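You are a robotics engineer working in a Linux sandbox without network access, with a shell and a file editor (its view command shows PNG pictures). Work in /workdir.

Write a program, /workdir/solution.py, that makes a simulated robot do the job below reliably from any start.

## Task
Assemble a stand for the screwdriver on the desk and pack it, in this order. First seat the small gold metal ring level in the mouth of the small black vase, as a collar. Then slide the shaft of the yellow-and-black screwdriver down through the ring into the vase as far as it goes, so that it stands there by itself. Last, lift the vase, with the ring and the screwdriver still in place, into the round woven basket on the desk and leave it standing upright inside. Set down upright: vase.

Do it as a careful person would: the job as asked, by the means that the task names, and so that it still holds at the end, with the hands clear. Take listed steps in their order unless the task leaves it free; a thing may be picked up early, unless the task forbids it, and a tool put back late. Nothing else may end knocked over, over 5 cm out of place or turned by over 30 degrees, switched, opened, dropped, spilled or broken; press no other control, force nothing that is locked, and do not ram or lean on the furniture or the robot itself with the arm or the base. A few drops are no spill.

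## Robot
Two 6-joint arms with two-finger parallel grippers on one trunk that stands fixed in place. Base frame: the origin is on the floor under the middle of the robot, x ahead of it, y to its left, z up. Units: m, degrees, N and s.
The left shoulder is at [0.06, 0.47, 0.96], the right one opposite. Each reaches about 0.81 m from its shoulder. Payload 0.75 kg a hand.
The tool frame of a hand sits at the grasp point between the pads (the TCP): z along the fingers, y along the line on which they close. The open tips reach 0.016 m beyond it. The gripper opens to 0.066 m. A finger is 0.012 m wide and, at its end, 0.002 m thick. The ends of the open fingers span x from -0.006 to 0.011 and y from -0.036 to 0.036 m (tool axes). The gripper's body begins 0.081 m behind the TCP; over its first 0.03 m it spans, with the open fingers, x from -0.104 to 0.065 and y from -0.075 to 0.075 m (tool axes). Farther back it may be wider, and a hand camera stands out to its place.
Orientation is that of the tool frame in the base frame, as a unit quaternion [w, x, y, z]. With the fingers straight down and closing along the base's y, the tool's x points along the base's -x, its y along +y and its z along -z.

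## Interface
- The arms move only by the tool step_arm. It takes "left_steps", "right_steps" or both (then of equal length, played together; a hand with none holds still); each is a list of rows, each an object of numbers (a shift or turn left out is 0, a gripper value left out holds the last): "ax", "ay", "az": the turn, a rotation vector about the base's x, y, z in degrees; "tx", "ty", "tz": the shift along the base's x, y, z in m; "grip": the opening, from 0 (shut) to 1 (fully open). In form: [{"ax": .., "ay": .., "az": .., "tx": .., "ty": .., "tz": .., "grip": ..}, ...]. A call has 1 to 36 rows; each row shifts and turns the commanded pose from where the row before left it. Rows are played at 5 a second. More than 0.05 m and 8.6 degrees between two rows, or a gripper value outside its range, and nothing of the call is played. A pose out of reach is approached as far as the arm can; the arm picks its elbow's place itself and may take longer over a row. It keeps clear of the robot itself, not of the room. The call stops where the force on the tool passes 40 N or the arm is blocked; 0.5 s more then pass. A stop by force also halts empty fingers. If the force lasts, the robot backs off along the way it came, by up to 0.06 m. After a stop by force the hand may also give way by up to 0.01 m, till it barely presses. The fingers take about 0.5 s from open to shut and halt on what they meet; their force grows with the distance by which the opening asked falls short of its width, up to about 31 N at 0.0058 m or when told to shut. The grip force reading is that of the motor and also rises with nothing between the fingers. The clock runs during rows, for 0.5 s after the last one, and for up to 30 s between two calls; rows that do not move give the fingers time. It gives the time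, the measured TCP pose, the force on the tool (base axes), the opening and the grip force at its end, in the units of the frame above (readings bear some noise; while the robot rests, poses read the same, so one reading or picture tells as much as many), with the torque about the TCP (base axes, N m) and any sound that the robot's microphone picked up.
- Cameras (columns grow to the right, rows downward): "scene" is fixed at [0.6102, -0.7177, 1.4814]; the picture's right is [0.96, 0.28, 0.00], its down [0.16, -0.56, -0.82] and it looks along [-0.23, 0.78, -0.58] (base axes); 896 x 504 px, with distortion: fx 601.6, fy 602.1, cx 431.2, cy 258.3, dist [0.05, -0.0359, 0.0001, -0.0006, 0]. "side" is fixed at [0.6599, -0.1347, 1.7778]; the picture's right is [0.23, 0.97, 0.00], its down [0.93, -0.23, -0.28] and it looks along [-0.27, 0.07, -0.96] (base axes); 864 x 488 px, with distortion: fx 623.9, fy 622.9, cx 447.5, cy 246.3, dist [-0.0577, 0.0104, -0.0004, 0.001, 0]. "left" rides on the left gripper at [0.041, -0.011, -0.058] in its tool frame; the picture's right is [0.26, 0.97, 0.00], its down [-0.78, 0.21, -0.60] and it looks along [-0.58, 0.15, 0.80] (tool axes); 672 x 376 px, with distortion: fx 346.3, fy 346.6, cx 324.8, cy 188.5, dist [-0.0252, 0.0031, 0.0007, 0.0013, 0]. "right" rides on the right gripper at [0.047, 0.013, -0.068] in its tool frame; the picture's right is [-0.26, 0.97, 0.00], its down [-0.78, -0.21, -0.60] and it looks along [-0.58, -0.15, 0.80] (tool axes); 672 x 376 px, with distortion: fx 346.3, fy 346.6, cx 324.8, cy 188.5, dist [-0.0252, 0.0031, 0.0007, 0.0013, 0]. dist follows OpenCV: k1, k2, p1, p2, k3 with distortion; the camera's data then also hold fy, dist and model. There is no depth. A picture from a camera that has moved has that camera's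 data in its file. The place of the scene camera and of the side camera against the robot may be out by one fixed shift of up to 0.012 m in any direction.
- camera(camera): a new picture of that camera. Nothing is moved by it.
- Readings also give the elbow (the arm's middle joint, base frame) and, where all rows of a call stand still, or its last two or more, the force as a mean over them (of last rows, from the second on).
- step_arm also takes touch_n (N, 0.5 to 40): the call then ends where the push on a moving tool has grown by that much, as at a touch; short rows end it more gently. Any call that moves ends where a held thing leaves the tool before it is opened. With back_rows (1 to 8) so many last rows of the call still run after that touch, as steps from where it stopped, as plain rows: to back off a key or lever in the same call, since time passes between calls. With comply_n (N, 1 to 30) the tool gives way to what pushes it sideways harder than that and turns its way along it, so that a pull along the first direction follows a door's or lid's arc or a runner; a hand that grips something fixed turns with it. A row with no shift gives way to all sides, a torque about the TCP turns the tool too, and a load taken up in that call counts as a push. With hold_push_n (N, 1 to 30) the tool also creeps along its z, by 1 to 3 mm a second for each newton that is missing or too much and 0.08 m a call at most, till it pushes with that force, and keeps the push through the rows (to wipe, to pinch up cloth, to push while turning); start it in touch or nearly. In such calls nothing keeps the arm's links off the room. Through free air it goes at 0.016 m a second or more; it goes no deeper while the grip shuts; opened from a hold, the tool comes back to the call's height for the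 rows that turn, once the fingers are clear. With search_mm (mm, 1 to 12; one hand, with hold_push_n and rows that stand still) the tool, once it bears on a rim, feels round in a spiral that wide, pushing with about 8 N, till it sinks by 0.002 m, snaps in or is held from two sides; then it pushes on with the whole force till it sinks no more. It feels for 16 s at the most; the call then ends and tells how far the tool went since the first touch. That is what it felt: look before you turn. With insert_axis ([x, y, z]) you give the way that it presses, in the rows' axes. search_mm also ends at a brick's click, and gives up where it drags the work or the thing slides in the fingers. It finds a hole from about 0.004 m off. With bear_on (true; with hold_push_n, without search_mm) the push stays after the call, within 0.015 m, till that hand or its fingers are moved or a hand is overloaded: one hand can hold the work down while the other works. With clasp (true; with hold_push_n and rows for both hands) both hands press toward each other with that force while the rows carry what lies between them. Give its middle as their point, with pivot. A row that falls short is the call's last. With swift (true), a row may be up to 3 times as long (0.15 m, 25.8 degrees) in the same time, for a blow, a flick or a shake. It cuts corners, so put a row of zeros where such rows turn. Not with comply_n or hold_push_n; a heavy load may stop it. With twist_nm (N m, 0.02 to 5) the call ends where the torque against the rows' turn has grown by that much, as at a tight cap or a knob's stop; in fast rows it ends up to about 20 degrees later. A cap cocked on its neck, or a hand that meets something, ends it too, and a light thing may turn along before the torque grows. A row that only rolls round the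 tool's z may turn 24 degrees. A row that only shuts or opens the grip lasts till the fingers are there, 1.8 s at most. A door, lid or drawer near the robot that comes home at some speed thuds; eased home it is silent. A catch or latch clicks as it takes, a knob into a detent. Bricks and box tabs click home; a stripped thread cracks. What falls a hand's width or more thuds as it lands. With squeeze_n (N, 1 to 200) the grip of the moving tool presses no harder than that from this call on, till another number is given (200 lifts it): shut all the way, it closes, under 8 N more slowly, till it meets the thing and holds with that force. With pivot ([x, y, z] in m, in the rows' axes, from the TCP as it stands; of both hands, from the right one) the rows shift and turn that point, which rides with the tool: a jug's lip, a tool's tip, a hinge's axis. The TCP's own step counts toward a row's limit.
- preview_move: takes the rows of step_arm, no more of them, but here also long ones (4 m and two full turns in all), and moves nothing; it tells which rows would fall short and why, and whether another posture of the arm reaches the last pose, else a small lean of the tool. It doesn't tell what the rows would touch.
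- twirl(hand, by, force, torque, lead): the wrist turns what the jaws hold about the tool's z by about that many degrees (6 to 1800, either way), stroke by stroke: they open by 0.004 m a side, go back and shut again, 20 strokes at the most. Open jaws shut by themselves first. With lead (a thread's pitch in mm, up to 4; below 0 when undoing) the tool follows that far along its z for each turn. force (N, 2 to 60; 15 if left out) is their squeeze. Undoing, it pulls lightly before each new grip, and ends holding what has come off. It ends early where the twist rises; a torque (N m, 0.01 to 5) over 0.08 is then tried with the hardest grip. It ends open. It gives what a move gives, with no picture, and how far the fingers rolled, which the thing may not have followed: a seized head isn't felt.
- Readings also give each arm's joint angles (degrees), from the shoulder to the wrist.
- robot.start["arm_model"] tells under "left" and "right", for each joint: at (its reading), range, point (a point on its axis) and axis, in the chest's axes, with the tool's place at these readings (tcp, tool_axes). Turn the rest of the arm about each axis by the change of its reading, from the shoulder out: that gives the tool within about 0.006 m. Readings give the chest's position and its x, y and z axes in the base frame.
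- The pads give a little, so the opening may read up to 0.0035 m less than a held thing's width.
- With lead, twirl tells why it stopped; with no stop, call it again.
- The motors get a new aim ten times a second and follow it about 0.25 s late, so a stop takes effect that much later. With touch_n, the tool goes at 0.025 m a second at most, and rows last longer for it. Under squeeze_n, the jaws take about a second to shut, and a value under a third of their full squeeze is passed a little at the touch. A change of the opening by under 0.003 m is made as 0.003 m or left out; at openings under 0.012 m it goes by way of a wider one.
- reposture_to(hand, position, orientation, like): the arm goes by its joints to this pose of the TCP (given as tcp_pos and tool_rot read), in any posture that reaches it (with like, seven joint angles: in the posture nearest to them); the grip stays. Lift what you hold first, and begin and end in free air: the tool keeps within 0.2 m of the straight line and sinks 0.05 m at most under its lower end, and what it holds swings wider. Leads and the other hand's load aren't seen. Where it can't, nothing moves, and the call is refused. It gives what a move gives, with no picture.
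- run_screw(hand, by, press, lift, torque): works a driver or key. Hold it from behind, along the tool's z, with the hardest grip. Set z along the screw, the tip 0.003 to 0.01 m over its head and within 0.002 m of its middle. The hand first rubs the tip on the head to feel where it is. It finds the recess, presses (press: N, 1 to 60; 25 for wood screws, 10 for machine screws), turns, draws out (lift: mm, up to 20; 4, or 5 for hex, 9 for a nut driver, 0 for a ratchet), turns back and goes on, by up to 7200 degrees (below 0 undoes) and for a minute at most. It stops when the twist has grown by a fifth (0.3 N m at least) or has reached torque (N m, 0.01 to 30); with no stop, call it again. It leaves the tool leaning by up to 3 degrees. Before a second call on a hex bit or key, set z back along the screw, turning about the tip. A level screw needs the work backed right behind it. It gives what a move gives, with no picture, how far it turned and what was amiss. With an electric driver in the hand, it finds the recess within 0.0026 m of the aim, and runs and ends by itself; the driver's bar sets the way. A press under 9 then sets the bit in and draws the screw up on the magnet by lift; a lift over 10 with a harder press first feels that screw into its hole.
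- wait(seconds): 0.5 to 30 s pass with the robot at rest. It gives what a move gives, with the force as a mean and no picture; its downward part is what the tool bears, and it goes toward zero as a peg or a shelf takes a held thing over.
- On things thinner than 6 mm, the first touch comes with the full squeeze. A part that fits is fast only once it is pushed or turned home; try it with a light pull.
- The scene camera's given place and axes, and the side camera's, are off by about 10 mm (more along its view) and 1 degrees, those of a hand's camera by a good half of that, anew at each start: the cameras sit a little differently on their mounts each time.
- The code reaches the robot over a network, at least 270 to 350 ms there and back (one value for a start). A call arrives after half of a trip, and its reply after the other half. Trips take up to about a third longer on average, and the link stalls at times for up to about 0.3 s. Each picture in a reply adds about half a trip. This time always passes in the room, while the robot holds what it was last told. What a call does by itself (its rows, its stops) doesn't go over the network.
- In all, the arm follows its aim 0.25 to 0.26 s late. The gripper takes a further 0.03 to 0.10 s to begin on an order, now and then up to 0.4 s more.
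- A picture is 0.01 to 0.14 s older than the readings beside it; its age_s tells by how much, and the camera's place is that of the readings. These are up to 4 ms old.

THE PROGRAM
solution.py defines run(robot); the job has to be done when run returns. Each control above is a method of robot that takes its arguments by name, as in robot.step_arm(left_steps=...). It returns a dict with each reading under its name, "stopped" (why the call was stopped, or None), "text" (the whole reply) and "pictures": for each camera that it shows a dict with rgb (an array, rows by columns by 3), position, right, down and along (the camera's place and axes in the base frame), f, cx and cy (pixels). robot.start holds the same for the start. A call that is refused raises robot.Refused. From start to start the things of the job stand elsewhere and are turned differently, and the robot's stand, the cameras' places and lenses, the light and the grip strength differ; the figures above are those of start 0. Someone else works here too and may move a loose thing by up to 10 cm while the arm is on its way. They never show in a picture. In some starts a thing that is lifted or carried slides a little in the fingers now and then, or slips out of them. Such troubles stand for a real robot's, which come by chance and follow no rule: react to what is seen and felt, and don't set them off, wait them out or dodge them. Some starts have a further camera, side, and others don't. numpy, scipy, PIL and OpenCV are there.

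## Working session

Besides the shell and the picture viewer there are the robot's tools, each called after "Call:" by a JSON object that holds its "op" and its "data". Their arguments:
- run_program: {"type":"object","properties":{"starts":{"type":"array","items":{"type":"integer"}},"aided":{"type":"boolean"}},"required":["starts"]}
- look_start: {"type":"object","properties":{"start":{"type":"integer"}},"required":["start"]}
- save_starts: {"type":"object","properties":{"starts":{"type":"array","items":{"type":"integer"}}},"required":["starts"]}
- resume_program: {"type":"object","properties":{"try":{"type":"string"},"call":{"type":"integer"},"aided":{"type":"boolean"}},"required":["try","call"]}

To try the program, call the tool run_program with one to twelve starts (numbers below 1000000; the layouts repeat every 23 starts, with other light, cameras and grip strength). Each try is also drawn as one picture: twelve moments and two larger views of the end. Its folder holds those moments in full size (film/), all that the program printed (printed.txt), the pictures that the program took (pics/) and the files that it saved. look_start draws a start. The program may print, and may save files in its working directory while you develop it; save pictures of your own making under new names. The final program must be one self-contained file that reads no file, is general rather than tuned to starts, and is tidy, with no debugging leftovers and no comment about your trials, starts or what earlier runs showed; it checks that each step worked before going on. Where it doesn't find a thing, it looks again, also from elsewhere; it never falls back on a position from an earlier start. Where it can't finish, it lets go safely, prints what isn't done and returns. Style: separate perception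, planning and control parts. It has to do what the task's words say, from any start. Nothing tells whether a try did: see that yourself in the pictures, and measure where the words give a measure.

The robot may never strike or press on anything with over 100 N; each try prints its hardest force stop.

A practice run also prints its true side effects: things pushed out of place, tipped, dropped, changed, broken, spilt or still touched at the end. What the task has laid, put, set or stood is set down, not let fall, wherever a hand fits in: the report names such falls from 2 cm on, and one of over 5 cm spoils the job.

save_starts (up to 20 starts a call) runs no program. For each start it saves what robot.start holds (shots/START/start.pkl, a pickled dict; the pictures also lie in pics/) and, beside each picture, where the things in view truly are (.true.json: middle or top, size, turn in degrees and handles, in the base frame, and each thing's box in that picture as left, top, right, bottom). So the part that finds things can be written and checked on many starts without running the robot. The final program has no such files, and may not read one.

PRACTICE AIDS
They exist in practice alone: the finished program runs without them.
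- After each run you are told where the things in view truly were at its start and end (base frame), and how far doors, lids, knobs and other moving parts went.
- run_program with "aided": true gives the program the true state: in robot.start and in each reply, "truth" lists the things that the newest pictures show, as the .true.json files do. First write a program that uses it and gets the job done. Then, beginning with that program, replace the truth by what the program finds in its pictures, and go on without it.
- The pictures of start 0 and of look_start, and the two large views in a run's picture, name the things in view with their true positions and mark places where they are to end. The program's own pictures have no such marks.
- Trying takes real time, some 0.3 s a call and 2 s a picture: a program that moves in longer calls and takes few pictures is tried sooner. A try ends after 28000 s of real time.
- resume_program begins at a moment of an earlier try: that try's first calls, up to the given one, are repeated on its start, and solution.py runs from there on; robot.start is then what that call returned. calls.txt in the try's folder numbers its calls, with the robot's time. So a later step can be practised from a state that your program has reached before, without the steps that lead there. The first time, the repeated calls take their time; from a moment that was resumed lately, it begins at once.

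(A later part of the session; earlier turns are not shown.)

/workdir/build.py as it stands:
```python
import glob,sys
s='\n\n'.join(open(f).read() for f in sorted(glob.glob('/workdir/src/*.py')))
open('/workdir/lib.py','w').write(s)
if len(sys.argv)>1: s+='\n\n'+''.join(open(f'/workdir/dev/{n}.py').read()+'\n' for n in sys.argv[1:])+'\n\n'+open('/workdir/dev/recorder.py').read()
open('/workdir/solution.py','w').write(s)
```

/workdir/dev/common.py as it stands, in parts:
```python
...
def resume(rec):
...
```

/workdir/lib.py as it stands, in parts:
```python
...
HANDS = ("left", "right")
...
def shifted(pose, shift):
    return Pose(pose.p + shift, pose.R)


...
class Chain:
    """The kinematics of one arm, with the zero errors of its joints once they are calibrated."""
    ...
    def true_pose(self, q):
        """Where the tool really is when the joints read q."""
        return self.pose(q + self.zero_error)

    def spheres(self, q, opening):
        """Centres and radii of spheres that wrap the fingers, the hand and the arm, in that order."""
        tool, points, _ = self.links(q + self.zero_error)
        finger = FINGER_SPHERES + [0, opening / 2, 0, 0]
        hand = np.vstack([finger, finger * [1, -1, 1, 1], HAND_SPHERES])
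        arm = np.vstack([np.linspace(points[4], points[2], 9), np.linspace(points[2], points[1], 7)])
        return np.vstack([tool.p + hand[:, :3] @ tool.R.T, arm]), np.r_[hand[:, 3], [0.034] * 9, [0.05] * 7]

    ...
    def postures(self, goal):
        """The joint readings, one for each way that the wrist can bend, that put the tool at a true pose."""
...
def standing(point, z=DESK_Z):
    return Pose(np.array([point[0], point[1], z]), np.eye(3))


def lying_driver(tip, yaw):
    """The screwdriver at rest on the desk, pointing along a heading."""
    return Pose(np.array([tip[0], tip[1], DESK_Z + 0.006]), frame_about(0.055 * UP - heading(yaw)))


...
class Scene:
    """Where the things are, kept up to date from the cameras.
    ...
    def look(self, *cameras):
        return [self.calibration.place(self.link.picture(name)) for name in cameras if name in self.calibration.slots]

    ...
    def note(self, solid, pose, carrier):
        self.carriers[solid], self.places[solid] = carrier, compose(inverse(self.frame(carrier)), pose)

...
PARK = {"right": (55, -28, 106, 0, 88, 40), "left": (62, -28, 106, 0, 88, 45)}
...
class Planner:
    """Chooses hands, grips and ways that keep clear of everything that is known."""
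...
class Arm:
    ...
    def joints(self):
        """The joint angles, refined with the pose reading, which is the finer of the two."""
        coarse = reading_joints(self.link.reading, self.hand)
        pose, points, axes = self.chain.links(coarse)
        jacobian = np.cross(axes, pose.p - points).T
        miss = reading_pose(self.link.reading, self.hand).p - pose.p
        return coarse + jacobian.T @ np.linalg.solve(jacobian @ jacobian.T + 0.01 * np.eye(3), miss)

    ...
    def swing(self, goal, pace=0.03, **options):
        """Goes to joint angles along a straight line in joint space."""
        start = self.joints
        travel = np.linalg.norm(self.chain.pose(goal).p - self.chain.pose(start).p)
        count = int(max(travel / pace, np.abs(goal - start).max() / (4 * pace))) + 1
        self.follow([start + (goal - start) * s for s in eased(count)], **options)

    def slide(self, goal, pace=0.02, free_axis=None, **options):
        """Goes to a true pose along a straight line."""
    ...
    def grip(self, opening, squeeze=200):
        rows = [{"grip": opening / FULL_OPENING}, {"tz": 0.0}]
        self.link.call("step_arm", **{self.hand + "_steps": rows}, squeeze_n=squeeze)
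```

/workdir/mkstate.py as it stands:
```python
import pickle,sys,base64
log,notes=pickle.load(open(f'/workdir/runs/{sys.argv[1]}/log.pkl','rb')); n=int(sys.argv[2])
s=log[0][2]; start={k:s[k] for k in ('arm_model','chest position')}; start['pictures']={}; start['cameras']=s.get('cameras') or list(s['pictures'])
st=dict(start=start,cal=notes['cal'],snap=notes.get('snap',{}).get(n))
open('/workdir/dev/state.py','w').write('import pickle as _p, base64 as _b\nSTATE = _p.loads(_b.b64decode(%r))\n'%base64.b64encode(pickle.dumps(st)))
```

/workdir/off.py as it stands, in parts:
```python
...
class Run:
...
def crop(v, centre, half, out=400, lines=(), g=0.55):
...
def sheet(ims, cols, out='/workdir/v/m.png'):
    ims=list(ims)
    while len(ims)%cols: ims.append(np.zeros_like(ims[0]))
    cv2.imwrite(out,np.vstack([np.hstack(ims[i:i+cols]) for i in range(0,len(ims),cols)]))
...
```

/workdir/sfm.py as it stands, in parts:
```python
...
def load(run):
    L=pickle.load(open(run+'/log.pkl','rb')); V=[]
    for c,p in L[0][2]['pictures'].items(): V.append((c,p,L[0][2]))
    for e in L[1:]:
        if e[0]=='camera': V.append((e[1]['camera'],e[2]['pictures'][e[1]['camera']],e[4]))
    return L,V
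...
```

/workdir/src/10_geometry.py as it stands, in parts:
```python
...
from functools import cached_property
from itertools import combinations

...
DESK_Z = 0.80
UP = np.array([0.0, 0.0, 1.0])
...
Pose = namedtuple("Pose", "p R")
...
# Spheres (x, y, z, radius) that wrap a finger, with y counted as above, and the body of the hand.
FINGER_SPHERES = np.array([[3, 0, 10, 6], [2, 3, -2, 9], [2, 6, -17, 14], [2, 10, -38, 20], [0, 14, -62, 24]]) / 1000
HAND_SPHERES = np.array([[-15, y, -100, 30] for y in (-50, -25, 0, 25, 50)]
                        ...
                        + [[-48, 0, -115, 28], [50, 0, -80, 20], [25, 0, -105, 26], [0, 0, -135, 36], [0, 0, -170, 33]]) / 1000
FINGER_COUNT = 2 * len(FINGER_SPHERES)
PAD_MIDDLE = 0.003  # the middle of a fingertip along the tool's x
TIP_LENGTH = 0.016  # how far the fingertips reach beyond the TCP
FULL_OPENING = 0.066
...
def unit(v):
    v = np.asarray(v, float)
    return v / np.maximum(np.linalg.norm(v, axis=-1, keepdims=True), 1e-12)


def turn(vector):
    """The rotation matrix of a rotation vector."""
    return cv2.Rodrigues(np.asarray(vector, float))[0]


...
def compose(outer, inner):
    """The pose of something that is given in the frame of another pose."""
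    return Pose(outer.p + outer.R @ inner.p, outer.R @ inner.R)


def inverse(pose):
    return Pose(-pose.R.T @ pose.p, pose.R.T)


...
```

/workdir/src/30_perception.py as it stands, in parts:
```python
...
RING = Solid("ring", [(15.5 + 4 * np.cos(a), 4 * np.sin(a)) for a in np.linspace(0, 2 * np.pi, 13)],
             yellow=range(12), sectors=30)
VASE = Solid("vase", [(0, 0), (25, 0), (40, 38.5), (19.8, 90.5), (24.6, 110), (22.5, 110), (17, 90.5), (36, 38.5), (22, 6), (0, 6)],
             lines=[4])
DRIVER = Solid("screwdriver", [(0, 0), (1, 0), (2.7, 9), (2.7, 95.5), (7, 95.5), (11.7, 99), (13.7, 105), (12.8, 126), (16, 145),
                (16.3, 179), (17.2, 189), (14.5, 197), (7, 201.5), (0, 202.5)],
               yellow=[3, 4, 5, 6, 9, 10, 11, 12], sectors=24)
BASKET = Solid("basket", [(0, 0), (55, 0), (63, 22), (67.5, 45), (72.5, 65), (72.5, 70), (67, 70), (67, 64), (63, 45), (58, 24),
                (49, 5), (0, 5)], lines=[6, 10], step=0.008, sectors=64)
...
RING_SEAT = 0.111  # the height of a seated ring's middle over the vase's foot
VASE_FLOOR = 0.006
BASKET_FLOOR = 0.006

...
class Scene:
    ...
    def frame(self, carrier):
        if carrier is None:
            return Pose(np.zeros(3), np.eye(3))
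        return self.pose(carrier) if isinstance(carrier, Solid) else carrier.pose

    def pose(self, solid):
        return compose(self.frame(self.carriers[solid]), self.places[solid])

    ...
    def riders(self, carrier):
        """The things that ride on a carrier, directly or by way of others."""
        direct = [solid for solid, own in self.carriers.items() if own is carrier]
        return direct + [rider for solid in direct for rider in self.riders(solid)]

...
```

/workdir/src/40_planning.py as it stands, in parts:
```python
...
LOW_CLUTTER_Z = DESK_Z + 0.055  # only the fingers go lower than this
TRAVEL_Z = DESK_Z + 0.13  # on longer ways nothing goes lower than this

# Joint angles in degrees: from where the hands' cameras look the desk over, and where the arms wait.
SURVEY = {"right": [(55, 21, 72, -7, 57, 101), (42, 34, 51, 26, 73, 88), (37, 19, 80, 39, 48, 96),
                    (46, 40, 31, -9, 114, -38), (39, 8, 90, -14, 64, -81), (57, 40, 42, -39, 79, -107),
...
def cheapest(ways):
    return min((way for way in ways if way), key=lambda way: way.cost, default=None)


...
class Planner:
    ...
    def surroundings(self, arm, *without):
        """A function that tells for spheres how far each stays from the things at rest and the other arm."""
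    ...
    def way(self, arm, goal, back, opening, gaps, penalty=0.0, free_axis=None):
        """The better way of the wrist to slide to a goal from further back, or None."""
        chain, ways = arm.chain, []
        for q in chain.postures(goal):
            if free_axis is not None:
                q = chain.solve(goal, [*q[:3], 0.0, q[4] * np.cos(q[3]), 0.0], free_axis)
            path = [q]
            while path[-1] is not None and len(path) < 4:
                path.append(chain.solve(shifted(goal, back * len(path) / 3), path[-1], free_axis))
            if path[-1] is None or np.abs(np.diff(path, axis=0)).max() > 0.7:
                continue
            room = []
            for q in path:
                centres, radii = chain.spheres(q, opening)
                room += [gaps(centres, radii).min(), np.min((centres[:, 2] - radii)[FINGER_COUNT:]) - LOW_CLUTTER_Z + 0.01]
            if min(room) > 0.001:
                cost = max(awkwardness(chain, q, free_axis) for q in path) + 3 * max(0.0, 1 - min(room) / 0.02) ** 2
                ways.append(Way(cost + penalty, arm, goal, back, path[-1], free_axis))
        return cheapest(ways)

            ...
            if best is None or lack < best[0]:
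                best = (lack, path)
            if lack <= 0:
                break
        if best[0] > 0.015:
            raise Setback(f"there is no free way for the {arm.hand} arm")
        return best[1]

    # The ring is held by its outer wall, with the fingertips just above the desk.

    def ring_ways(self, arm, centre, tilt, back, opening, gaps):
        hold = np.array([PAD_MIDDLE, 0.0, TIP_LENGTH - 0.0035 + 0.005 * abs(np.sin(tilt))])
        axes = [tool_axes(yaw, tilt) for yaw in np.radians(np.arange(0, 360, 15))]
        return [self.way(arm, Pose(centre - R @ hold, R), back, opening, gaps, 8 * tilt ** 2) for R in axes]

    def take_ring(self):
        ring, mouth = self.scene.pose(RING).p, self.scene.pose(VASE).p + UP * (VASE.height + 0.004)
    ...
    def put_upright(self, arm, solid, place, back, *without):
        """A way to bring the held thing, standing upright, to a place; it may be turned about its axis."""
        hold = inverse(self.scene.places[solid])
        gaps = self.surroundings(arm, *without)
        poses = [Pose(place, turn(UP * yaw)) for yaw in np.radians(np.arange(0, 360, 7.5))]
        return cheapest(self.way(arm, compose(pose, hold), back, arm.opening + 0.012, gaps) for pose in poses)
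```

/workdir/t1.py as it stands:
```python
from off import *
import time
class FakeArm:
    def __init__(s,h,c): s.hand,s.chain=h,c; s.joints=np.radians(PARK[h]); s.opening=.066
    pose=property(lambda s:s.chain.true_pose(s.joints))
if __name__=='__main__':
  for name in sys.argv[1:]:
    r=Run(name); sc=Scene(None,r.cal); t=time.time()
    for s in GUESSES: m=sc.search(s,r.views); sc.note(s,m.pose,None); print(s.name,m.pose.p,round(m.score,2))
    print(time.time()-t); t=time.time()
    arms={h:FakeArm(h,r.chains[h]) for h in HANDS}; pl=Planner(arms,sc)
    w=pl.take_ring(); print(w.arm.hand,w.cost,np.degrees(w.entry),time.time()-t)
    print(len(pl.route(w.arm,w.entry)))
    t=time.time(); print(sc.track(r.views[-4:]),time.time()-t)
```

Call:
{"op": "resume_program", "data": {"try": "014_start20", "call": 86, "aided": true}}

```text
start 20: the program ran to its end; ended at 190 s after 33 calls; force stops 0; side effects: none; picture: runs/016_start20/film.png
truly, at the start (base frame, m): throwing ring middle [0.4, -0.04, 0.805], turned 0.0 degrees; clay vase middle [0.37, 0.08, 0.855], turned 0.0 degrees; cross screwdriver middle [0.53, -0.12, 0.815], turned 0.0 degrees; coiled basket middle [0.501, -0.243, 0.835], turned 90.0 degrees; clay hen middle [0.38, 0.24, 0.848], turned -90.0 degrees; display turntable switch middle [0.486, 0.06, 0.846], turned to -0.0 degrees (shut 0.0, open 36.0); voice fader middle [0.402, -0.37, 0.85], slid to 0.0 (shut 0.0, open 0.064); keys fader middle [0.402, -0.426, 0.85], slid to 0.0 (shut 0.0, open 0.064); voice bass knob middle [0.51, -0.37, 0.85], turned to 130.0 degrees (shut 0.0, open 260.0); voice treble knob middle [0.562, -0.37, 0.85], turned to 130.0 degrees (shut 0.0, open 260.0); keys bass knob middle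 [0.51, -0.426, 0.85], turned to 130.0 degrees (shut 0.0, open 260.0); tape fader middle [0.402, -0.482, 0.85], slid to 0.0 (shut 0.0, open 0.064); display turntable middle [0.59, 0.13, 0.817], turned -90.0 degrees; display turntable plate middle [0.61, 0.13, 0.841], turned to 0.0 degrees (shut 0.0, open 360.0); keys treble knob middle [0.562, -0.426, 0.85], turned to 130.0 degrees (shut 0.0, open 260.0); voice gain knob middle [0.614, -0.37, 0.85], turned to 0.0 degrees (shut 0.0, open 260.0)
truly, at the end (base frame, m): throwing ring middle [0.37, 0.078, 0.908], turned -3.0 degrees; clay vase middle [0.37, 0.078, 0.855], turned -3.0 degrees; cross screwdriver middle [0.53, -0.12, 0.815], turned 0.0 degrees; coiled basket middle [0.501, -0.243, 0.835], turned 90.0 degrees; display turntable switch middle [0.486, 0.06, 0.846], turned to -0.0 degrees (shut 0.0, open 36.0); clay hen middle [0.38, 0.24, 0.848], turned -90.0 degrees; display turntable middle [0.59, 0.13, 0.817], turned -90.0 degrees; display turntable plate middle [0.61, 0.13, 0.841], turned to 0.0 degrees (shut 0.0, open 360.0); voice fader middle [0.402, -0.37, 0.85], slid to 0.0 (shut 0.0, open 0.064); keys fader middle [0.402, -0.426, 0.85], slid to 0.0 (shut 0.0, open 0.064); tape fader middle [0.402, -0.482, 0.85], slid to 0.0 (shut 0.0, open 0.064); voice bass knob middle [0.51, -0.37, 0.85], turned to 130.0 degrees (shut 0.0, open 260.0); main fader middle [0.402, -0.538, 0.85], slid to 0.0 (shut 0.0, open 0.064); keys bass knob middle [0.51, -0.426, 0.85], turned to 130.0 degrees (shut 0.0, open 260.0)
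truly, parts that move: display turntable switch turns from 0 (shut) to 36 (open) degrees: -0 at the start, -0 to -0 on the way, -0 at the end; voice fader slides from 0 (shut) to 64 (open) mm: 0 at the start, 0 to 0 on the way, 0 at the end; keys fader slides from 0 (shut) to 64 (open) mm: 0 at the start, 0 to 0 on the way, 0 at the end; voice bass knob turns from 0 (shut) to 260 (open) degrees: 130 at the start, 130 to 130 on the way, 130 at the end; voice treble knob turns from 0 (shut) to 260 (open) degrees: 130 at the start, 130 to 130 on the way, 130 at the end; keys bass knob turns from 0 (shut) to 260 (open) degrees: 130 at the start, 130 to 130 on the way, 130 at the end; tape fader slides from 0 (shut) to 64 (open) mm: 0 at the start, 0 to 0 on the way, 0 at the end; display turntable plate turns from 0 (shut) to 360 (open) degrees: 0 at the start, 0 to 0 on the way, 0 at the end
   est [ -1.584   -0.8739 112.5559] [0.3763 0.0831 0.7995] 47.7 0.66 ring [0.37, 0.077, 0.911] tilt 49 yaw -16.0 vase [0.37, 0.078, 0.855] tilt 0 yaw -2.0
yaw -66.62628188779719
0.007887040477702004 [2.3395 1.7918 6.1812] 0.0257 [2.2, -1.0, 5.3]
   est [  0.2392   0.3762 111.1348] [0.376  0.0829 0.7993] 22.4 0.67 ring [0.371, 0.078, 0.91] tilt 25 yaw -8.0 vase [0.37, 0.078, 0.855] tilt 0 yaw -2.0
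0.003943520238851002 [0.3511 1.2554 4.7926] 0.0288 [5.2, -5.2, 7.6]
   est [ -0.1738   0.3263 111.7256] [0.3762 0.0828 0.7991] 13.0 0.66 ring [0.371, 0.078, 0.909] tilt 19 yaw -7.0 vase [0.37, 0.078, 0.855] tilt 0 yaw -2.0
0.0 [-1.4585 -1.1375  0.4445] 0.0287 [3.2, -2.9, 7.4]
   est [ -1.1184   0.166  111.7571] [0.3764 0.0828 0.7991] 4.6 0.62 ring [0.37, 0.078, 0.908] tilt 5 yaw -4.0 vase [0.37, 0.078, 0.855] tilt 0 yaw -2.0
[ 0.3214 -1.282  -0.3226] [1.3, -1.9, 11.6]
   est [ -1.0816  -0.4741 110.8816] [0.3761 0.0835 0.7991] 5.6 0.6 ring [0.37, 0.078, 0.908] tilt 2 yaw -3.0 vase [0.37, 0.078, 0.855] tilt 0 yaw -3.0
yaw -71.2784315815014
[-0.1159  0.1415 -0.4788] [14.3, -17.4, 0.9]
   est [ -0.5674  -0.3969 110.9096] [0.3758 0.0836 0.799 ] 0.3 0.59 ring [0.37, 0.078, 0.908] tilt 2 yaw -3.0 vase [0.37, 0.078, 0.855] tilt 0 yaw -3.0
```

```bash
cd /workdir
python3 - <<'E'
p='/workdir/src/40_planning.py'; s=open(p).read()
a=s.index("    # The ring is held by its outer wall")
s=s[:a]+'''    def put_upright(self, arm, hold, place, back, opening, *without):
        """A way to bring a thing to a place, upright and turned as suits the arm. Hold is the tool in its frame."""
        gaps = self.surroundings(arm, *without)
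        poses = [Pose(place, turn(UP * yaw)) for yaw in np.radians(np.arange(0, 360, 10))]
        return cheapest(self.way(arm, compose(pose, hold), back, opening, gaps) for pose in poses)

    def paired(self, solid, takes, put):
        """The cheapest way to take a thing, counting in the way to put it down from that grip."""
        take = cheapest(takes)
        later = take and put(take.arm, compose(inverse(self.scene.pose(solid)), take.goal))
        return later and take._replace(cost=take.cost + later.cost)

    def take_ring(self):
        """By its outer wall, with both fingertips level and just above the desk."""
        options = []
        for arm in self.arms.values():
            gaps = self.surroundings(arm, RING)
            for tilt in np.radians([0, -10, 10, -20, 20]):
                pinch = np.array([PAD_MIDDLE, 0.0, TIP_LENGTH - 0.003 + 0.003 * abs(np.sin(tilt))])
                goals = [Pose(self.scene.pose(RING).p - R @ pinch, R)
                         for R in (tool_axes(yaw, tilt) for yaw in np.radians(np.arange(0, 360, 15)))]
                takes = [self.way(arm, goal, [0, 0, -0.13], FULL_OPENING, gaps, 10 * tilt ** 2) for goal in goals]
                options.append(self.paired(RING, takes, self.put_ring))
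        return cheapest(options)

    def put_ring(self, arm, hold):
        place = self.scene.pose(VASE).p + UP * (VASE.height + 0.003)
        return self.put_upright(arm, hold, place, [0, 0, -0.06], 0.05, VASE, RING)

    def press_ring(self, yaws):
        """Both fingertips on top of the seated ring, with the hand at one of the headings."""
        top = self.scene.pose(VASE).p + UP * (RING_SEAT + RING_TUBE)
        axes = [(tool_axes(yaw, tilt), 60 * tilt ** 2) for yaw in yaws for tilt in np.radians([0, 8, -8, 16, -16])]
        return cheapest(self.way(arm, Pose(top - R @ [PAD_MIDDLE, 0, TIP_LENGTH], R), [0, 0, -0.05], 0.03,
                                 self.surroundings(arm, VASE, RING), penalty)
                        for arm in self.arms.values() for R, penalty in axes)

    def take_driver(self):
        """Across its handle, with the fingers leant toward the tip, so that the hand's camera sees the shaft."""
        driver, options = self.scene.pose(DRIVER), []
        yaw = np.arctan2(-driver.R[1, 2], -driver.R[0, 2])
        for arm in self.arms.values():
            gaps = self.surroundings(arm, DRIVER)
            for along, tilt_degrees in product((0.14, 0.155, 0.17), (5, 18, 28)):
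                takes, spot, tilt = [], driver.p + along * driver.R[:, 2], np.radians(tilt_degrees)
                for roll in np.radians([0, -7, 7, -14, 14]):
                    R = tool_axes(yaw, tilt, roll)
                    below = spot[2] - DESK_Z - 0.001 - 0.005 * np.sin(tilt) - DRIVER_OPENING / 2 * abs(np.sin(roll))
                    goal = Pose(spot - R @ [PAD_MIDDLE, 0, TIP_LENGTH + below / R[2, 2]], R)
                    takes.append(self.way(arm, goal, 0.13 * UP @ R, DRIVER_OPENING, gaps, 30 * (roll ** 2 + along - 0.14)))
                options.append(self.paired(DRIVER, takes, self.put_driver))
        return cheapest(options)

    def put_driver(self, arm, hold):
        place = self.scene.pose(VASE).p + UP * DRIVER_SEAT
        return self.put_upright(arm, hold, place, 0.135 * UP @ hold.R, DRIVER_OPENING, DRIVER)

    def vase_way(self, arm, foot, pitch, back, gaps, penalty=0.0):
        """The hand at the vase's neck, coming straight from its shoulder and pointing down by the pitch."""
        outward = foot - arm.chain.shoulder
        R = tool_axes(np.arctan2(outward[1], outward[0]), np.pi / 2 - pitch)
        goal = Pose(foot + UP * NECK_HEIGHT - R @ [PAD_MIDDLE, 0, 0], R)
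        return self.way(arm, goal, back(R), FULL_OPENING, gaps, penalty, UP)

    def take_vase(self, put):
        options = []
        for arm, pitch in product(self.arms.values(), np.radians([10, 15, 20, 24, 28, 45, 60])):
            take = self.vase_way(arm, self.scene.pose(VASE).p, pitch, lambda R: [0, 0, -0.1], self.surroundings(arm))
            options.append(self.paired(VASE, [take], put))
        return cheapest(options)

    def put_vase(self, arm, hold):
        """Into the basket, a little to the hand's side if the hand needs room at the rim."""
        floor = self.scene.pose(BASKET).p + UP * BASKET_FLOOR
        inward = unit((arm.chain.shoulder - floor) * [1, 1, 0])
        gaps = self.surroundings(arm, VASE, *self.scene.riders(VASE))
        return cheapest(self.vase_way(arm, floor + offset * inward, np.arcsin(-hold.R[2, 2]), lambda R: 0.09 * UP @ R, gaps, 60 * offset)
                        for offset in (0.0, 0.004, 0.008, 0.012))
'''
s=s.replace('''        """The better way of the wrist to slide to a goal from further back, or None."""
        chain, ways = arm.chain, []
''','''        """The better way of the wrist to slide to a goal from further back (in the tool's axes), or None."""
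        chain, ways, back = arm.chain, [], goal.R @ back
''')
s=s.replace("TRAVEL_Z = DESK_Z + 0.13  # on longer ways nothing goes lower than this\n","TRAVEL_Z = DESK_Z + 0.13  # on longer ways nothing goes lower than this\nDRIVER_OPENING = 0.05\nNECK_HEIGHT = 0.091\n")
open(p,'w').write(s)
p='/workdir/src/30_perception.py'; s=open(p).read()
s=s.replace("VASE_FLOOR = 0.006\n","RING_RADIUS, RING_TUBE = 0.016, 0.005\nDRIVER_SEAT = 0.012  # the height of the standing screwdriver's tip over the vase's foot\n")
open(p,'w').write(s)
p='/workdir/src/10_geometry.py'; s=open(p).read()
s=s.replace("import combinations","import combinations, product")
open(p,'w').write(s)
E
python3 build.py; cat > t4.py <<'E'
from t1 import *
import json,glob
L=np.load('layouts.npy'); print(L.shape, L[0])
E
python3 t4.py
```

```text
(23, 10) [ 0.42   0.08   0.45  -0.04   0.58  -0.12   0.506 -0.237    nan    nan]
```

```bash
cd /workdir && cat > t4.py <<'E'
from t1 import *
L=np.load('layouts.npy'); s=pickle.load(open('shots/0/start.pkl','rb'))
arms={h:FakeArm(h,Chain(s,h)) for h in HANDS}
def d(w): return 'None' if not w else '%s %.1f %s'%(w.arm.hand[0],w.cost,np.degrees(w.entry).round().astype(int))
for i in [int(a) for a in sys.argv[1:]] or range(23):
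    l=L[i]; sc=Scene(None,None); pl=Planner(arms,sc)
    sc.note(VASE,standing(l[0:2]),None); sc.note(RING,standing(l[2:4],.8045),None); sc.note(DRIVER,lying_driver(l[4:6]+[.1,0],0),None); sc.note(BASKET,standing(l[6:8]),None)
    t=time.time(); w=pl.take_ring(); h=compose(inverse(sc.pose(RING)),w.goal); out=f'{i} {l[:2]} ring {w.arm.hand[0]} {w.cost:.1f} tilt {np.degrees(np.arcsin(-w.goal.R[2,0])):.0f}'
    sc.note(RING,standing(l[0:2],.911),VASE); w=pl.press_ring([0,np.pi]); out+=f' press {w.arm.hand[0]} {w.cost:.1f}'
    w=pl.take_driver()
    if w:
        h=compose(inverse(sc.pose(DRIVER)),w.goal); p=pl.put_driver(w.arm,h)
        out+=f' | drv {w.cost-p.cost:.1f} t{np.degrees(np.arcsin(w.goal.R[0,2])):.0f} r{np.degrees(np.arcsin(w.goal.R[1,2])):.0f} a{h.p[2]:.3f} put {d(p)}'
    else: out+=' | drv None'
    sc.note(DRIVER,standing(l[0:2],.812),VASE)
    w=pl.take_vase(pl.put_vase)
    if w:
        h=compose(inverse(sc.pose(VASE)),w.goal); p=pl.put_vase(w.arm,h)
        out+=f' | vase {w.arm.hand[0]} {w.cost-p.cost:.1f} p{np.degrees(np.arcsin(-w.goal.R[2,2])):.0f} put {p.cost:.1f} off {np.linalg.norm(compose(p.goal,inverse(h)).p[:2]-l[6:8])*1000:.0f}'
    else: out+=' | vase None'
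    print(out,'%.0fs'%(time.time()-t))
E
python3 t4.py
```

```text
0 [0.42 0.08] ring l 1.7 tilt 20 press l 0.0 | drv 4.3 t28 r-12 a0.143 put r 0.2 [  68   33   54  -47   53 -120] | vase r 1.7 p28 put 0.6 off 4 2s
1 [0.37 0.18] ring l 0.0 tilt -0 press l 0.0 | drv 0.8 t18 r7 a0.140 put r 0.2 [  72   42   45  -49   37 -127] | vase l 1.7 p28 put 0.6 off 4 4s
2 [0.37 0.13] ring l 0.3 tilt 10 press l 0.0 | drv 0.7 t18 r0 a0.139 put r 0.1 [  74   36   56  -62   47 -108] | vase r 1.7 p28 put 0.6 off 4 4s
3 [0.37 0.13] ring l 0.3 tilt 10 press l 0.0 | drv 1.7 t18 r-7 a0.140 put r 0.1 [  75   37   53  -63   51 -107] | vase r 1.7 p28 put 0.6 off 4 3s
4 [0.32 0.18] ring l 0.0 tilt -0 press l 0.0 | drv 2.4 t18 r-13 a0.141 put l 0.1 [ 76  13  93 -64 103 -68] | vase l 1.7 p28 put 0.6 off 4 4s
5 [0.32 0.18] ring l 0.0 tilt -0 press l 0.0 | drv 1.5 t18 r-7 a0.169 put l 0.1 [19  7 96 66 98 73] | vase l 1.7 p28 put 0.6 off 4 5s
6 [0.37 0.13] ring l 0.3 tilt 10 press l 0.0 | drv 3.1 t18 r-7 a0.140 put r 0.1 [  75   37   53  -63   51 -107] | vase r 1.7 p28 put 0.6 off 4 3s
7 [0.37 0.18] ring l 0.0 tilt -0 press l 0.0 | drv 2.9 t18 r-13 a0.141 put l 0.1 [ 17  19  84  65 102  70] | vase l 1.7 p28 put 0.6 off 4 4s
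8 [0.37 0.13] ring l 0.3 tilt 10 press l 0.0 | drv 4.5 t28 r-12 a0.172 put r 0.2 [ 55  34  48  34  49 141] | vase r 1.7 p28 put 0.6 off 4 3s
9 [0.37 0.13] ring l 0.3 tilt 10 press l 0.0 | drv 1.1 t18 r-7 a0.155 put r 0.1 [ 51  37  51  61  51 111] | vase r 1.7 p28 put 0.6 off 4 4s
10 [0.37 0.13] ring l 0.3 tilt 10 press l 0.0 | drv 4.5 t28 r-12 a0.143 put r 0.2 [  72   36   50  -43   51 -127] | vase r 1.7 p28 put 0.6 off 4 3s
11 [0.37 0.13] ring l 0.3 tilt 10 press l 0.0 | drv 1.0 t18 r-7 a0.140 put r 0.1 [  75   37   53  -63   51 -107] | vase r 1.7 p28 put 0.6 off 4 4s
12 [0.42 0.13] ring l 0.3 tilt 10 press l 0.0 | drv None | vase r 1.7 p28 put 0.6 off 4 2s
13 [0.37 0.13] ring l 0.3 tilt 10 press l 0.0 | drv 0.7 t18 r0 a0.153 put r 0.1 [  74   36   53  -60   48 -112] | vase r 1.7 p28 put 0.6 off 4 4s
14 [0.37 0.18] ring l 0.0 tilt -0 press l 0.0 | drv 3.5 t18 r-13 a0.170 put l 0.1 [ 17  17  80  66 104  75] | vase r 1.7 p28 put 0.6 off 4 4s
15 [0.37 0.13] ring l 0.3 tilt 10 press l 0.0 | drv 0.3 t18 r0 a0.139 put r 0.1 [  74   36   56  -62   47 -108] | vase l 1.7 p28 put 0.6 off 4 4s
16 [0.37 0.13] ring l 0.3 tilt 10 press l 0.0 | drv 0.3 t18 r0 a0.139 put r 0.1 [  74   36   56  -62   47 -108] | vase r 1.7 p28 put 0.6 off 4 4s
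17 [0.32 0.18] ring l 0.0 tilt -0 press l 0.0 | drv 1.8 t18 r-7 a0.140 put l 0.1 [ 21  14  91  63 104  67] | vase l 1.7 p28 put 0.6 off 4 5s
18 [0.42 0.18] ring l 0.3 tilt 10 press l 0.0 | drv 3.4 t18 r13 a0.156 put r 0.7 [  66   47   32  -33   38 -146] | vase l 1.7 p28 put 0.6 off 4 3s
19 [0.32 0.18] ring l 0.0 tilt -0 press l 0.0 | drv 0.3 t18 r0 a0.139 put r 0.2 [  78   40   48  -57   43 -117] | vase l 1.7 p28 put 0.6 off 4 5s
20 [0.37 0.08] ring l 0.4 tilt 10 press l 0.0 | drv 1.6 t18 r-7 a0.169 put r 0.1 [  76   32   57  -65   61 -103] | vase r 1.7 p28 put 0.6 off 4 3s
21 [0.37 0.08] ring l 0.4 tilt 10 press l 0.0 | drv 1.0 t18 r-7 a0.155 put r 0.1 [  76   32   60  -67   60 -100] | vase r 1.7 p28 put 0.6 off 4 3s
22 [0.32 0.18] ring l 0.0 tilt -0 press l 0.0 | drv 2.2 t18 r-13 a0.141 put l 0.1 [ 76  13  93 -64 103 -68] | vase l 1.7 p28 put 0.6 off 4 5s
```

```bash
cd /workdir && cat > dev/fing.py <<'E'
def main(rec):
    link, cal, arms, scene, planner = resume(rec)
    L, R = arms["left"], arms["right"]
    L.slide(shifted(L.pose, 0.08 * UP)); L.swing(np.radians(PARK["left"]))
    cam = scene.look("scene")[0].p
    p = np.array([0.40, -0.22, 1.10]); d = unit(p - cam)
    z = unit(-UP + (UP @ d) * d)
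    for x in (-d, np.cross(d, z), np.cross(z, d)):
        P = R.chain.postures(Pose(p, np.column_stack([x, np.cross(z, x), z])))
        if P: R.swing(min(P, key=lambda q: abs(q[3]))); scene.look("scene")
E
python3 mkstate.py 014_start2 76; python3 build.py state common fing
```

```text
(no output)
```

Call:
{"op": "resume_program", "data": {"try": "014_start2", "call": 76}}

```text
start 2: the program ran to its end; ended at 165 s after 12 calls; force stops 0; side effects: none; picture: runs/017_start2/film.png
truly, at the start (base frame, m): throwing ring middle [0.4, 0.01, 0.805], turned 0.0 degrees; clay vase middle [0.37, 0.13, 0.855], turned 0.0 degrees; cross screwdriver middle [0.53, -0.07, 0.815], turned 0.0 degrees; coiled basket middle [0.408, -0.193, 0.835], turned 95.0 degrees; clay hen middle [0.38, 0.29, 0.848], turned -90.0 degrees; display turntable switch middle [0.486, 0.11, 0.846], turned to -0.0 degrees (shut 0.0, open 36.0); voice fader middle [0.402, -0.32, 0.85], slid to 0.0 (shut 0.0, open 0.064); display turntable plate middle [0.61, 0.18, 0.841], turned to 0.0 degrees (shut 0.0, open 360.0); display turntable middle [0.59, 0.18, 0.817], turned -90.0 degrees; keys fader middle [0.402, -0.376, 0.85], slid to 0.0 (shut 0.0, open 0.064); voice bass knob middle [0.51, -0.32, 0.85], turned to 130.0 degrees (shut 0.0, open 260.0); tape fader middle [0.402, -0.432, 0.85], slid to 0.0 (shut 0.0, open 0.064); voice treble knob middle [0.562, -0.32, 0.85], turned to 130.0 degrees (shut 0.0, open 260.0); keys bass knob middle [0.51, -0.376, 0.85], turned to 130.0 degrees (shut 0.0, open 260.0)
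truly, at the end (base frame, m): throwing ring middle [0.37, 0.13, 0.911], turned 15.0 degrees; clay vase middle [0.37, 0.13, 0.855], turned 0.0 degrees; cross screwdriver middle [0.53, -0.07, 0.815], turned 0.0 degrees; coiled basket middle [0.408, -0.193, 0.835], turned 95.0 degrees; voice fader middle [0.402, -0.32, 0.85], slid to 0.0 (shut 0.0, open 0.064); voice bass knob middle [0.51, -0.32, 0.85], turned to 130.0 degrees (shut 0.0, open 260.0); keys fader middle [0.402, -0.376, 0.85], slid to 0.0 (shut 0.0, open 0.064); voice treble knob middle [0.562, -0.32, 0.85], turned to 130.0 degrees (shut 0.0, open 260.0); keys bass knob middle [0.51, -0.376, 0.85], turned to 130.0 degrees (shut 0.0, open 260.0); tape fader middle [0.402, -0.432, 0.85], slid to 0.0 (shut 0.0, open 0.064); keys treble knob middle [0.562, -0.376, 0.85], turned to 130.0 degrees (shut 0.0, open 260.0); clay hen middle [0.38, 0.29, 0.848], turned -90.0 degrees; voice gain knob middle [0.614, -0.32, 0.85], turned to 0.0 degrees (shut 0.0, open 260.0); tape bass knob middle [0.51, -0.432, 0.85], turned to 130.0 degrees (shut 0.0, open 260.0); sound mixer middle [0.51, -0.43, 0.946], turned -90.0 degrees; keys gain knob middle [0.614, -0.376, 0.85], turned to 0.0 degrees (shut 0.0, open 260.0)
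truly, parts that move: display turntable switch turns from 0 (shut) to 36 (open) degrees: -0 at the start, -0 to -0 on the way, -0 at the end; voice fader slides from 0 (shut) to 64 (open) mm: 0 at the start, 0 to 0 on the way, 0 at the end; display turntable plate turns from 0 (shut) to 360 (open) degrees: 0 at the start, 0 to 0 on the way, 0 at the end; keys fader slides from 0 (shut) to 64 (open) mm: 0 at the start, 0 to 0 on the way, 0 at the end; voice bass knob turns from 0 (shut) to 260 (open) degrees: 130 at the start, 130 to 130 on the way, 130 at the end; tape fader slides from 0 (shut) to 64 (open) mm: 0 at the start, 0 to 0 on the way, 0 at the end; voice treble knob turns from 0 (shut) to 260 (open) degrees: 130 at the start, 130 to 130 on the way, 130 at the end; keys bass knob turns from 0 (shut) to 260 (open) degrees: 130 at the start, 130 to 130 on the way, 130 at the end
```

```bash
cd /workdir && cat > t3.py <<'E'
from off import *
r=Run('017_start2'); ims=[]
for v in [v for v in r.views if v.name=='scene'][1:]:
    ch=r.chains['right']; q=v.joints['right']; t=ch.true_pose(q)
    lines=[]; eye=t.R.T@(v.p-t.p); ax=0 if abs(eye[1])>abs(eye[0]) else 1
    off=t.R[:,1]*np.sign(eye[1])*.045*(ax==0)
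    for z in np.arange(0.02,-0.13,-0.01):
        lines.append((np.array([t.p+off+t.R[:,2]*z+t.R[:,ax]*y for y in np.arange(-0.10,0.0801,0.01)]),(0,0,255) if abs(z)<1e-6 else (0,255,0)))
    lines.append((np.array([t.p+off+t.R[:,2]*z for z in np.arange(0.02,-0.13,-0.002)]),(0,0,255)))
    lines.append((np.array([t.p+off+t.R[:,2]*.03+t.R[:,ax]*y for y in np.arange(0,.05,0.002)]),(255,0,255)))
    ims.append(crop(v,t.p-0.05*t.R[:,2],0.11,660,lines,0.45))
sheet(ims,3)
E
python3 t3.py
```

```text
(no output)
```

View /workdir/v/m.png

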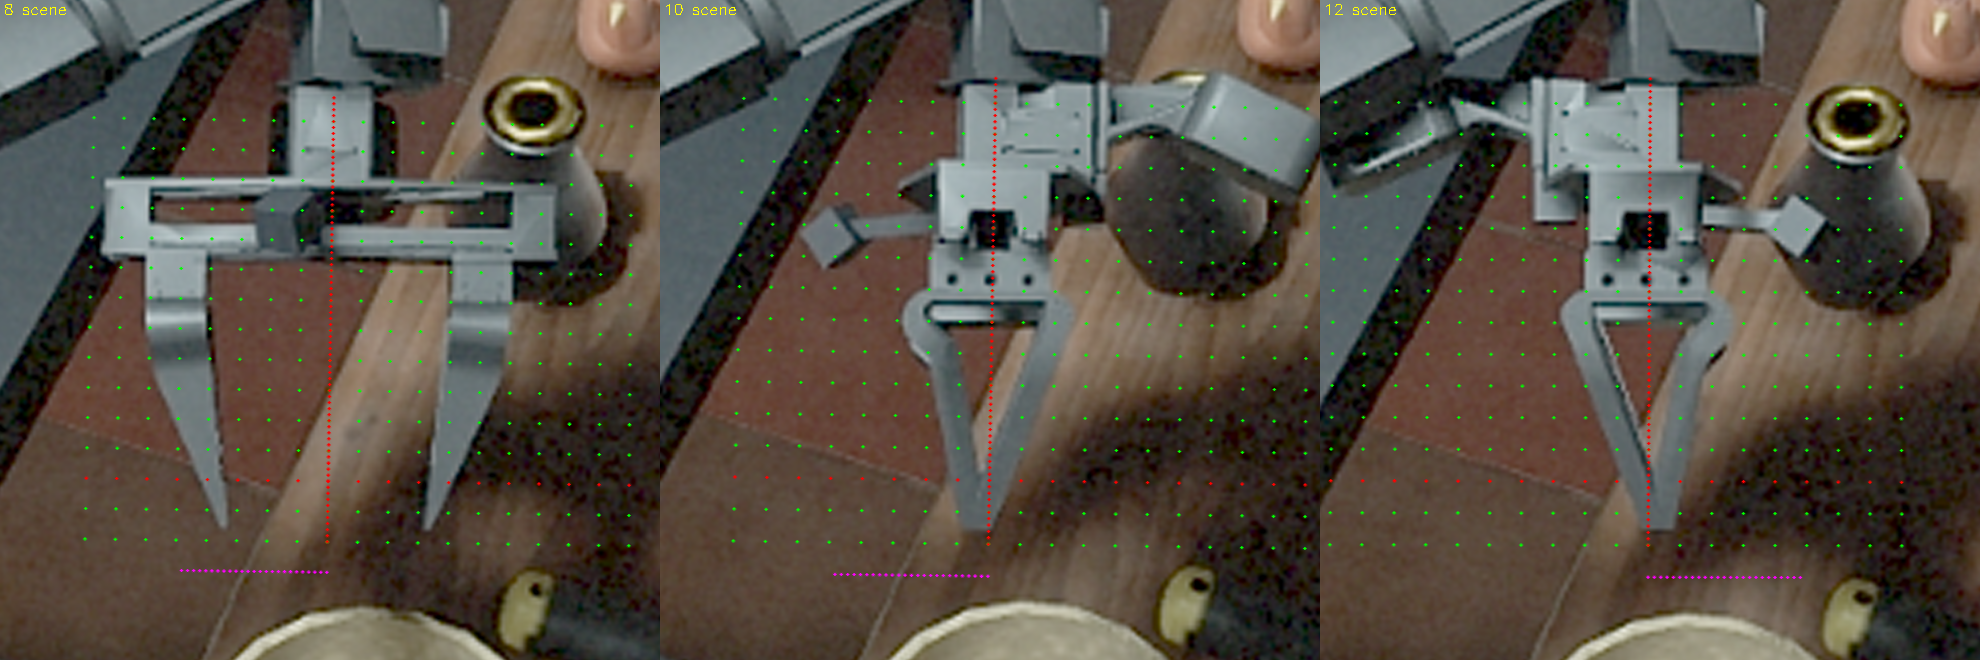

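```bash
cd /workdir && python3 - <<'E'
p='/workdir/src/10_geometry.py'; s=open(p).read()
a=s.index("FINGER_SPHERES = "); b=s.index("FINGER_COUNT")
s=s[:a]+'''FINGER_SPHERES = np.array([[4, 1.5, 12, 4], [2.5, 4, 2, 7], [-3, 8, -10, 7], [5, 8, -10, 7], [-7, 11, -22, 8.5],
                           [7, 11, -22, 8.5], [-11, 15.5, -36, 11], [11, 15.5, -36, 11], [-16, 17, -52, 11],
                           [0, 17, -52, 11], [16, 17, -52, 11], [-9, 17, -68, 12], [9, 17, -68, 12]]) / 1000
HAND_SPHERES = np.array([[0, y, -88, 20] for y in (-57, -28, 0, 28, 57)]
                        + [[x, side * y, z, r] for side in (-1, 1)
                           for x, y, z, r in ((49, 11, -80, 15), (-87, 16, -108, 20), (-66, 12, -116, 18))]
                        + [[-32, 0, -100, 18], [-30, 0, -120, 20], [0, 0, -115, 25], [0, 0, -145, 36], [0, 0, -175, 33]]) / 1000
'''+s[b:]
open(p,'w').write(s)
p='/workdir/src/40_planning.py'; s=open(p).read()
s=s.replace("np.radians([10, 15, 20, 24, 28, 45, 60])","np.radians([10, 15, 20, 25, 30, 45, 60])")
open(p,'w').write(s)
E
python3 build.py; python3 t4.py
```

```text
0 [0.42 0.08] ring l 1.3 tilt 20 press l 0.0 | drv 3.7 t28 r-12 a0.143 put r 0.2 [  68   33   54  -47   53 -120] | vase r 1.0 p30 put 0.0 off 0 3s
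1 [0.37 0.18] ring l 0.0 tilt -0 press l 0.0 | drv 0.8 t18 r7 a0.140 put r 0.2 [  72   42   45  -49   37 -127] | vase l 1.0 p30 put 0.0 off 0 5s
2 [0.37 0.13] ring l 0.3 tilt 10 press l 0.0 | drv 0.4 t18 r0 a0.139 put r 0.1 [  74   36   56  -62   47 -108] | vase r 1.0 p30 put 0.0 off 0 5s
3 [0.37 0.13] ring l 0.3 tilt 10 press l 0.0 | drv 1.6 t18 r-7 a0.140 put r 0.1 [  75   37   53  -63   51 -107] | vase r 1.0 p30 put 0.0 off 0 5s
4 [0.32 0.18] ring l 0.0 tilt -0 press l 0.0 | drv 2.5 t18 r-13 a0.141 put l 0.1 [ 76  13  93 -64 103 -68] | vase l 1.0 p30 put 0.0 off 0 6s
5 [0.32 0.18] ring l 0.0 tilt -0 press l 0.0 | drv 1.5 t18 r-7 a0.169 put l 0.1 [19  7 96 66 98 73] | vase r 1.0 p30 put 0.0 off 0 6s
6 [0.37 0.13] ring l 0.3 tilt 10 press l 0.0 | drv 2.9 t18 r-7 a0.140 put r 0.1 [  75   37   53  -63   51 -107] | vase r 1.0 p30 put 0.0 off 0 4s
7 [0.37 0.18] ring l 0.0 tilt -0 press l 0.0 | drv 2.3 t28 r-6 a0.141 put l 0.1 [19 15 84 57 97 75] | vase r 1.0 p30 put 0.0 off 0 5s
8 [0.37 0.13] ring l 0.3 tilt 10 press l 0.0 | drv 4.4 t28 r-12 a0.143 put r 0.2 [  72   36   50  -43   51 -127] | vase r 1.0 p30 put 0.0 off 0 4s
9 [0.37 0.13] ring l 0.3 tilt 10 press l 0.0 | drv 1.1 t18 r0 a0.168 put r 0.2 [ 53  33  55  56  43 118] | vase r 1.0 p30 put 0.0 off 0 4s
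10 [0.37 0.13] ring l 0.3 tilt 10 press l 0.0 | drv 3.8 t28 r-12 a0.143 put r 0.2 [  72   36   50  -43   51 -127] | vase r 1.0 p30 put 0.0 off 0 4s
11 [0.37 0.13] ring l 0.3 tilt 10 press l 0.0 | drv 1.0 t18 r0 a0.139 put r 0.1 [  74   36   56  -62   47 -108] | vase r 1.0 p30 put 0.0 off 0 5s
12 [0.42 0.13] ring l 0.3 tilt 10 press l 0.0 | drv None | vase r 1.0 p30 put 0.0 off 0 2s
13 [0.37 0.13] ring l 0.3 tilt 10 press l 0.0 | drv 0.9 t18 r0 a0.168 put r 0.2 [ 53  33  55  56  43 118] | vase r 1.0 p30 put 0.0 off 0 4s
14 [0.37 0.18] ring l 0.0 tilt -0 press l 0.0 | drv 2.7 t28 r-6 a0.141 put l 0.1 [19 15 84 57 97 75] | vase r 1.0 p30 put 0.0 off 0 4s
15 [0.37 0.13] ring l 0.3 tilt 10 press l 0.0 | drv 0.0 t18 r0 a0.139 put r 0.1 [  74   36   56  -62   47 -108] | vase r 1.0 p30 put 0.0 off 0 5s
16 [0.37 0.13] ring l 0.3 tilt 10 press l 0.0 | drv 0.0 t18 r0 a0.139 put r 0.1 [  74   36   56  -62   47 -108] | vase r 1.0 p30 put 0.0 off 0 4s
17 [0.32 0.18] ring l 0.0 tilt -0 press l 0.0 | drv 1.9 t18 r-7 a0.140 put l 0.1 [ 21  14  91  63 104  67] | vase l 1.0 p30 put 0.0 off 0 6s
18 [0.42 0.18] ring l 0.3 tilt 10 press l 0.0 | drv 4.1 t28 r-12 a0.172 put l 0.1 [16 19 71 59 98 84] | vase l 1.0 p30 put 0.0 off 0 3s
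19 [0.32 0.18] ring l 0.0 tilt -0 press l 0.0 | drv 0.1 t18 r0 a0.139 put r 0.2 [  78   40   48  -57   43 -117] | vase l 1.0 p30 put 0.0 off 0 6s
20 [0.37 0.08] ring l 0.4 tilt 10 press l 0.0 | drv 1.7 t18 r-7 a0.169 put r 0.1 [  76   32   57  -65   61 -103] | vase r 1.0 p30 put 0.0 off 0 4s
21 [0.37 0.08] ring l 0.4 tilt 10 press l 0.0 | drv 1.0 t18 r0 a0.168 put r 0.1 [  75   30   60  -65   57 -104] | vase r 1.0 p30 put 0.0 off 0 4s
22 [0.32 0.18] ring l 0.0 tilt -0 press l 0.0 | drv 2.3 t18 r-13 a0.141 put l 0.1 [ 76  13  93 -64 103 -68] | vase l 1.0 p30 put 0.0 off 0 5s
```

```bash
cd /workdir && cat > t5.py <<'E'
from t1 import *
L=np.load('layouts.npy'); s=pickle.load(open('shots/0/start.pkl','rb'))
arms={h:FakeArm(h,Chain(s,h)) for h in HANDS}
for i in (12,18,8,0):
    l=L[i]; sc=Scene(None,None); pl=Planner(arms,sc); print(i,l[:8])
    sc.note(VASE,standing(l[0:2]),None); sc.note(DRIVER,lying_driver(l[4:6]+[.1,0],0),None); sc.note(BASKET,standing(l[6:8]),None)
    arm=arms['right']; gaps=pl.surroundings(arm,DRIVER); dr=sc.pose(DRIVER)
    for along in (.115,.14,.17):
      for tilt in np.radians([18,28,38]):
        row=[]
        for roll in np.radians([-21,-14,-7,0,7,14]):
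            R=tool_axes(0,tilt,roll); spot=dr.p+along*dr.R[:,2]; g=Pose(spot-R@[.003,0,.007],R)
            P=arm.chain.postures(g); P2=arm.chain.postures(shifted(g,.13*UP))
            if not P: row.append('    -   '); continue
            c,r=arm.chain.spheres(P[0],.05); row.append('%3.0f e%2.0f%s'%(1000*gaps(c,r).min(),np.degrees(P[0][2]),' ' if P2 else '!'))
        print(along,round(np.degrees(tilt)),' | '.join(row))
E
python3 t5.py
```

```text
12 [ 0.42   0.13   0.45   0.01   0.58  -0.07   0.469 -0.179]
0.115 18     -    |     -    |     -    |  10 e27! |   6 e42! |  -2 e52 
0.115 28     -    |     -    |   9 e37! |   4 e48  |  -3 e57  |  -8 e63 
0.115 38     -    |   9 e44  |   3 e53  |  -4 e60  |  -8 e66  | -11 e72 
0.14 18     -    |     -    |   1 e29! |  -5 e44! |  -9 e53  | -11 e61 
0.14 28     -    |   2 e38! |  -4 e49  |  -8 e57  | -11 e65  |  -9 e71 
0.14 38   4 e44  |  -1 e53  |  -6 e61  | -11 e67  | -10 e73  | -10 e78 
0.17 18     -    |  -2 e33! |  -8 e46  | -10 e56  | -10 e64  | -11 e70 
0.17 28   2 e40! |  -4 e51  | -11 e59  | -10 e66  | -10 e73  | -10 e79 
0.17 38   0 e55  |  -5 e62  | -10 e68  | -11 e74  | -10 e80  | -10 e85 
18 [ 0.42   0.18   0.45   0.06   0.58  -0.02   0.424 -0.144]
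0.115 18     -    |     -    |     -    |     -    |     -    |     -   
0.115 28     -    |     -    |     -    |     -    |  26 e34! |  19 e46 
0.115 38     -    |     -    |     -    |  20 e38! |  13 e48  |   6 e56 
0.14 18     -    |     -    |     -    |     -    |  23 e27! |  14 e43!
0.14 28     -    |     -    |     -    |  20 e34! |  10 e47  |   0 e56 
0.14 38     -    |     -    |  17 e38! |   7 e49  |  -3 e57  | -13 e64 
0.17 18     -    |     -    |     -    |  16 e30! |  11 e45! |   0 e55 
0.17 28     -    |     -    |  16 e35! |  11 e48  |   3 e57  |  -6 e65 
0.17 38     -    |  17 e39! |  10 e50  |   2 e58  |  -5 e65  | -10 e72 
8 [ 0.37   0.13   0.4    0.01   0.53  -0.07   0.478 -0.183]
0.115 18     -    |   2 e29! |  -6 e44! | -10 e54  | -10 e62  | -11 e69 
0.115 28   6 e38! |  -0 e49  |  -6 e58  | -11 e65  | -11 e72  | -11 e77 
0.115 38   5 e53  |  -0 e61  |  -6 e67  | -12 e73  | -11 e79  | -11 e84 
0.14 18   6 e28! |   1 e43! |  -4 e54  | -10 e62  | -10 e69  | -11 e76 
0.14 28   6 e48  |   1 e57  |  -5 e65  | -11 e72  | -11 e78  | -11 e83 
0.14 38   6 e60  |   1 e67  |  -5 e73  |  -9 e79  | -10 e84  | -12 e89 
0.17 18  10 e44! |   3 e54  |  -3 e63  |  -8 e70  | -11 e77  | -10 e83 
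0.17 28  11 e57  |   5 e65  |  -1 e72  |  -5 e78  | -10 e84  | -11 e89 
0.17 38  13 e67  |   7 e73  |   2 e79  |  -2 e85  |  -8 e90  |  -9 e94 
0 [ 0.42   0.08   0.45  -0.04   0.58  -0.12   0.506 -0.237]
0.115 18     -    |  10 e30! |   3 e43! |  -3 e52  |  -7 e59  | -12 e66 
0.115 28  13 e41! |   6 e51  |  -0 e58  |  -5 e65  | -12 e70  | -11 e76 
0.115 38   9 e57  |   4 e63  |  -2 e69  |  -9 e74  | -10 e79  | -10 e83 
0.14 18  10 e33! |   5 e45! |  -2 e54  |  -8 e61  |  -9 e68  | -10 e73 
0.14 28   9 e52  |   4 e60  |  -2 e66  |  -8 e72  | -11 e77  | -10 e82 
0.14 38   8 e64  |   3 e70  |  -2 e75  |  -8 e80  | -10 e85  | -11 e89 
0.17 18  11 e48  |   5 e57  |  -1 e64  |  -7 e71  | -10 e76  | -10 e82 
0.17 28  11 e62  |   5 e68  |  -1 e74  |  -6 e80  | -11 e85  | -10 e89 
0.17 38  12 e72  |   5 e77  |  -0 e82  |  -5 e87  |  -9 e91  | -14 e95 
```

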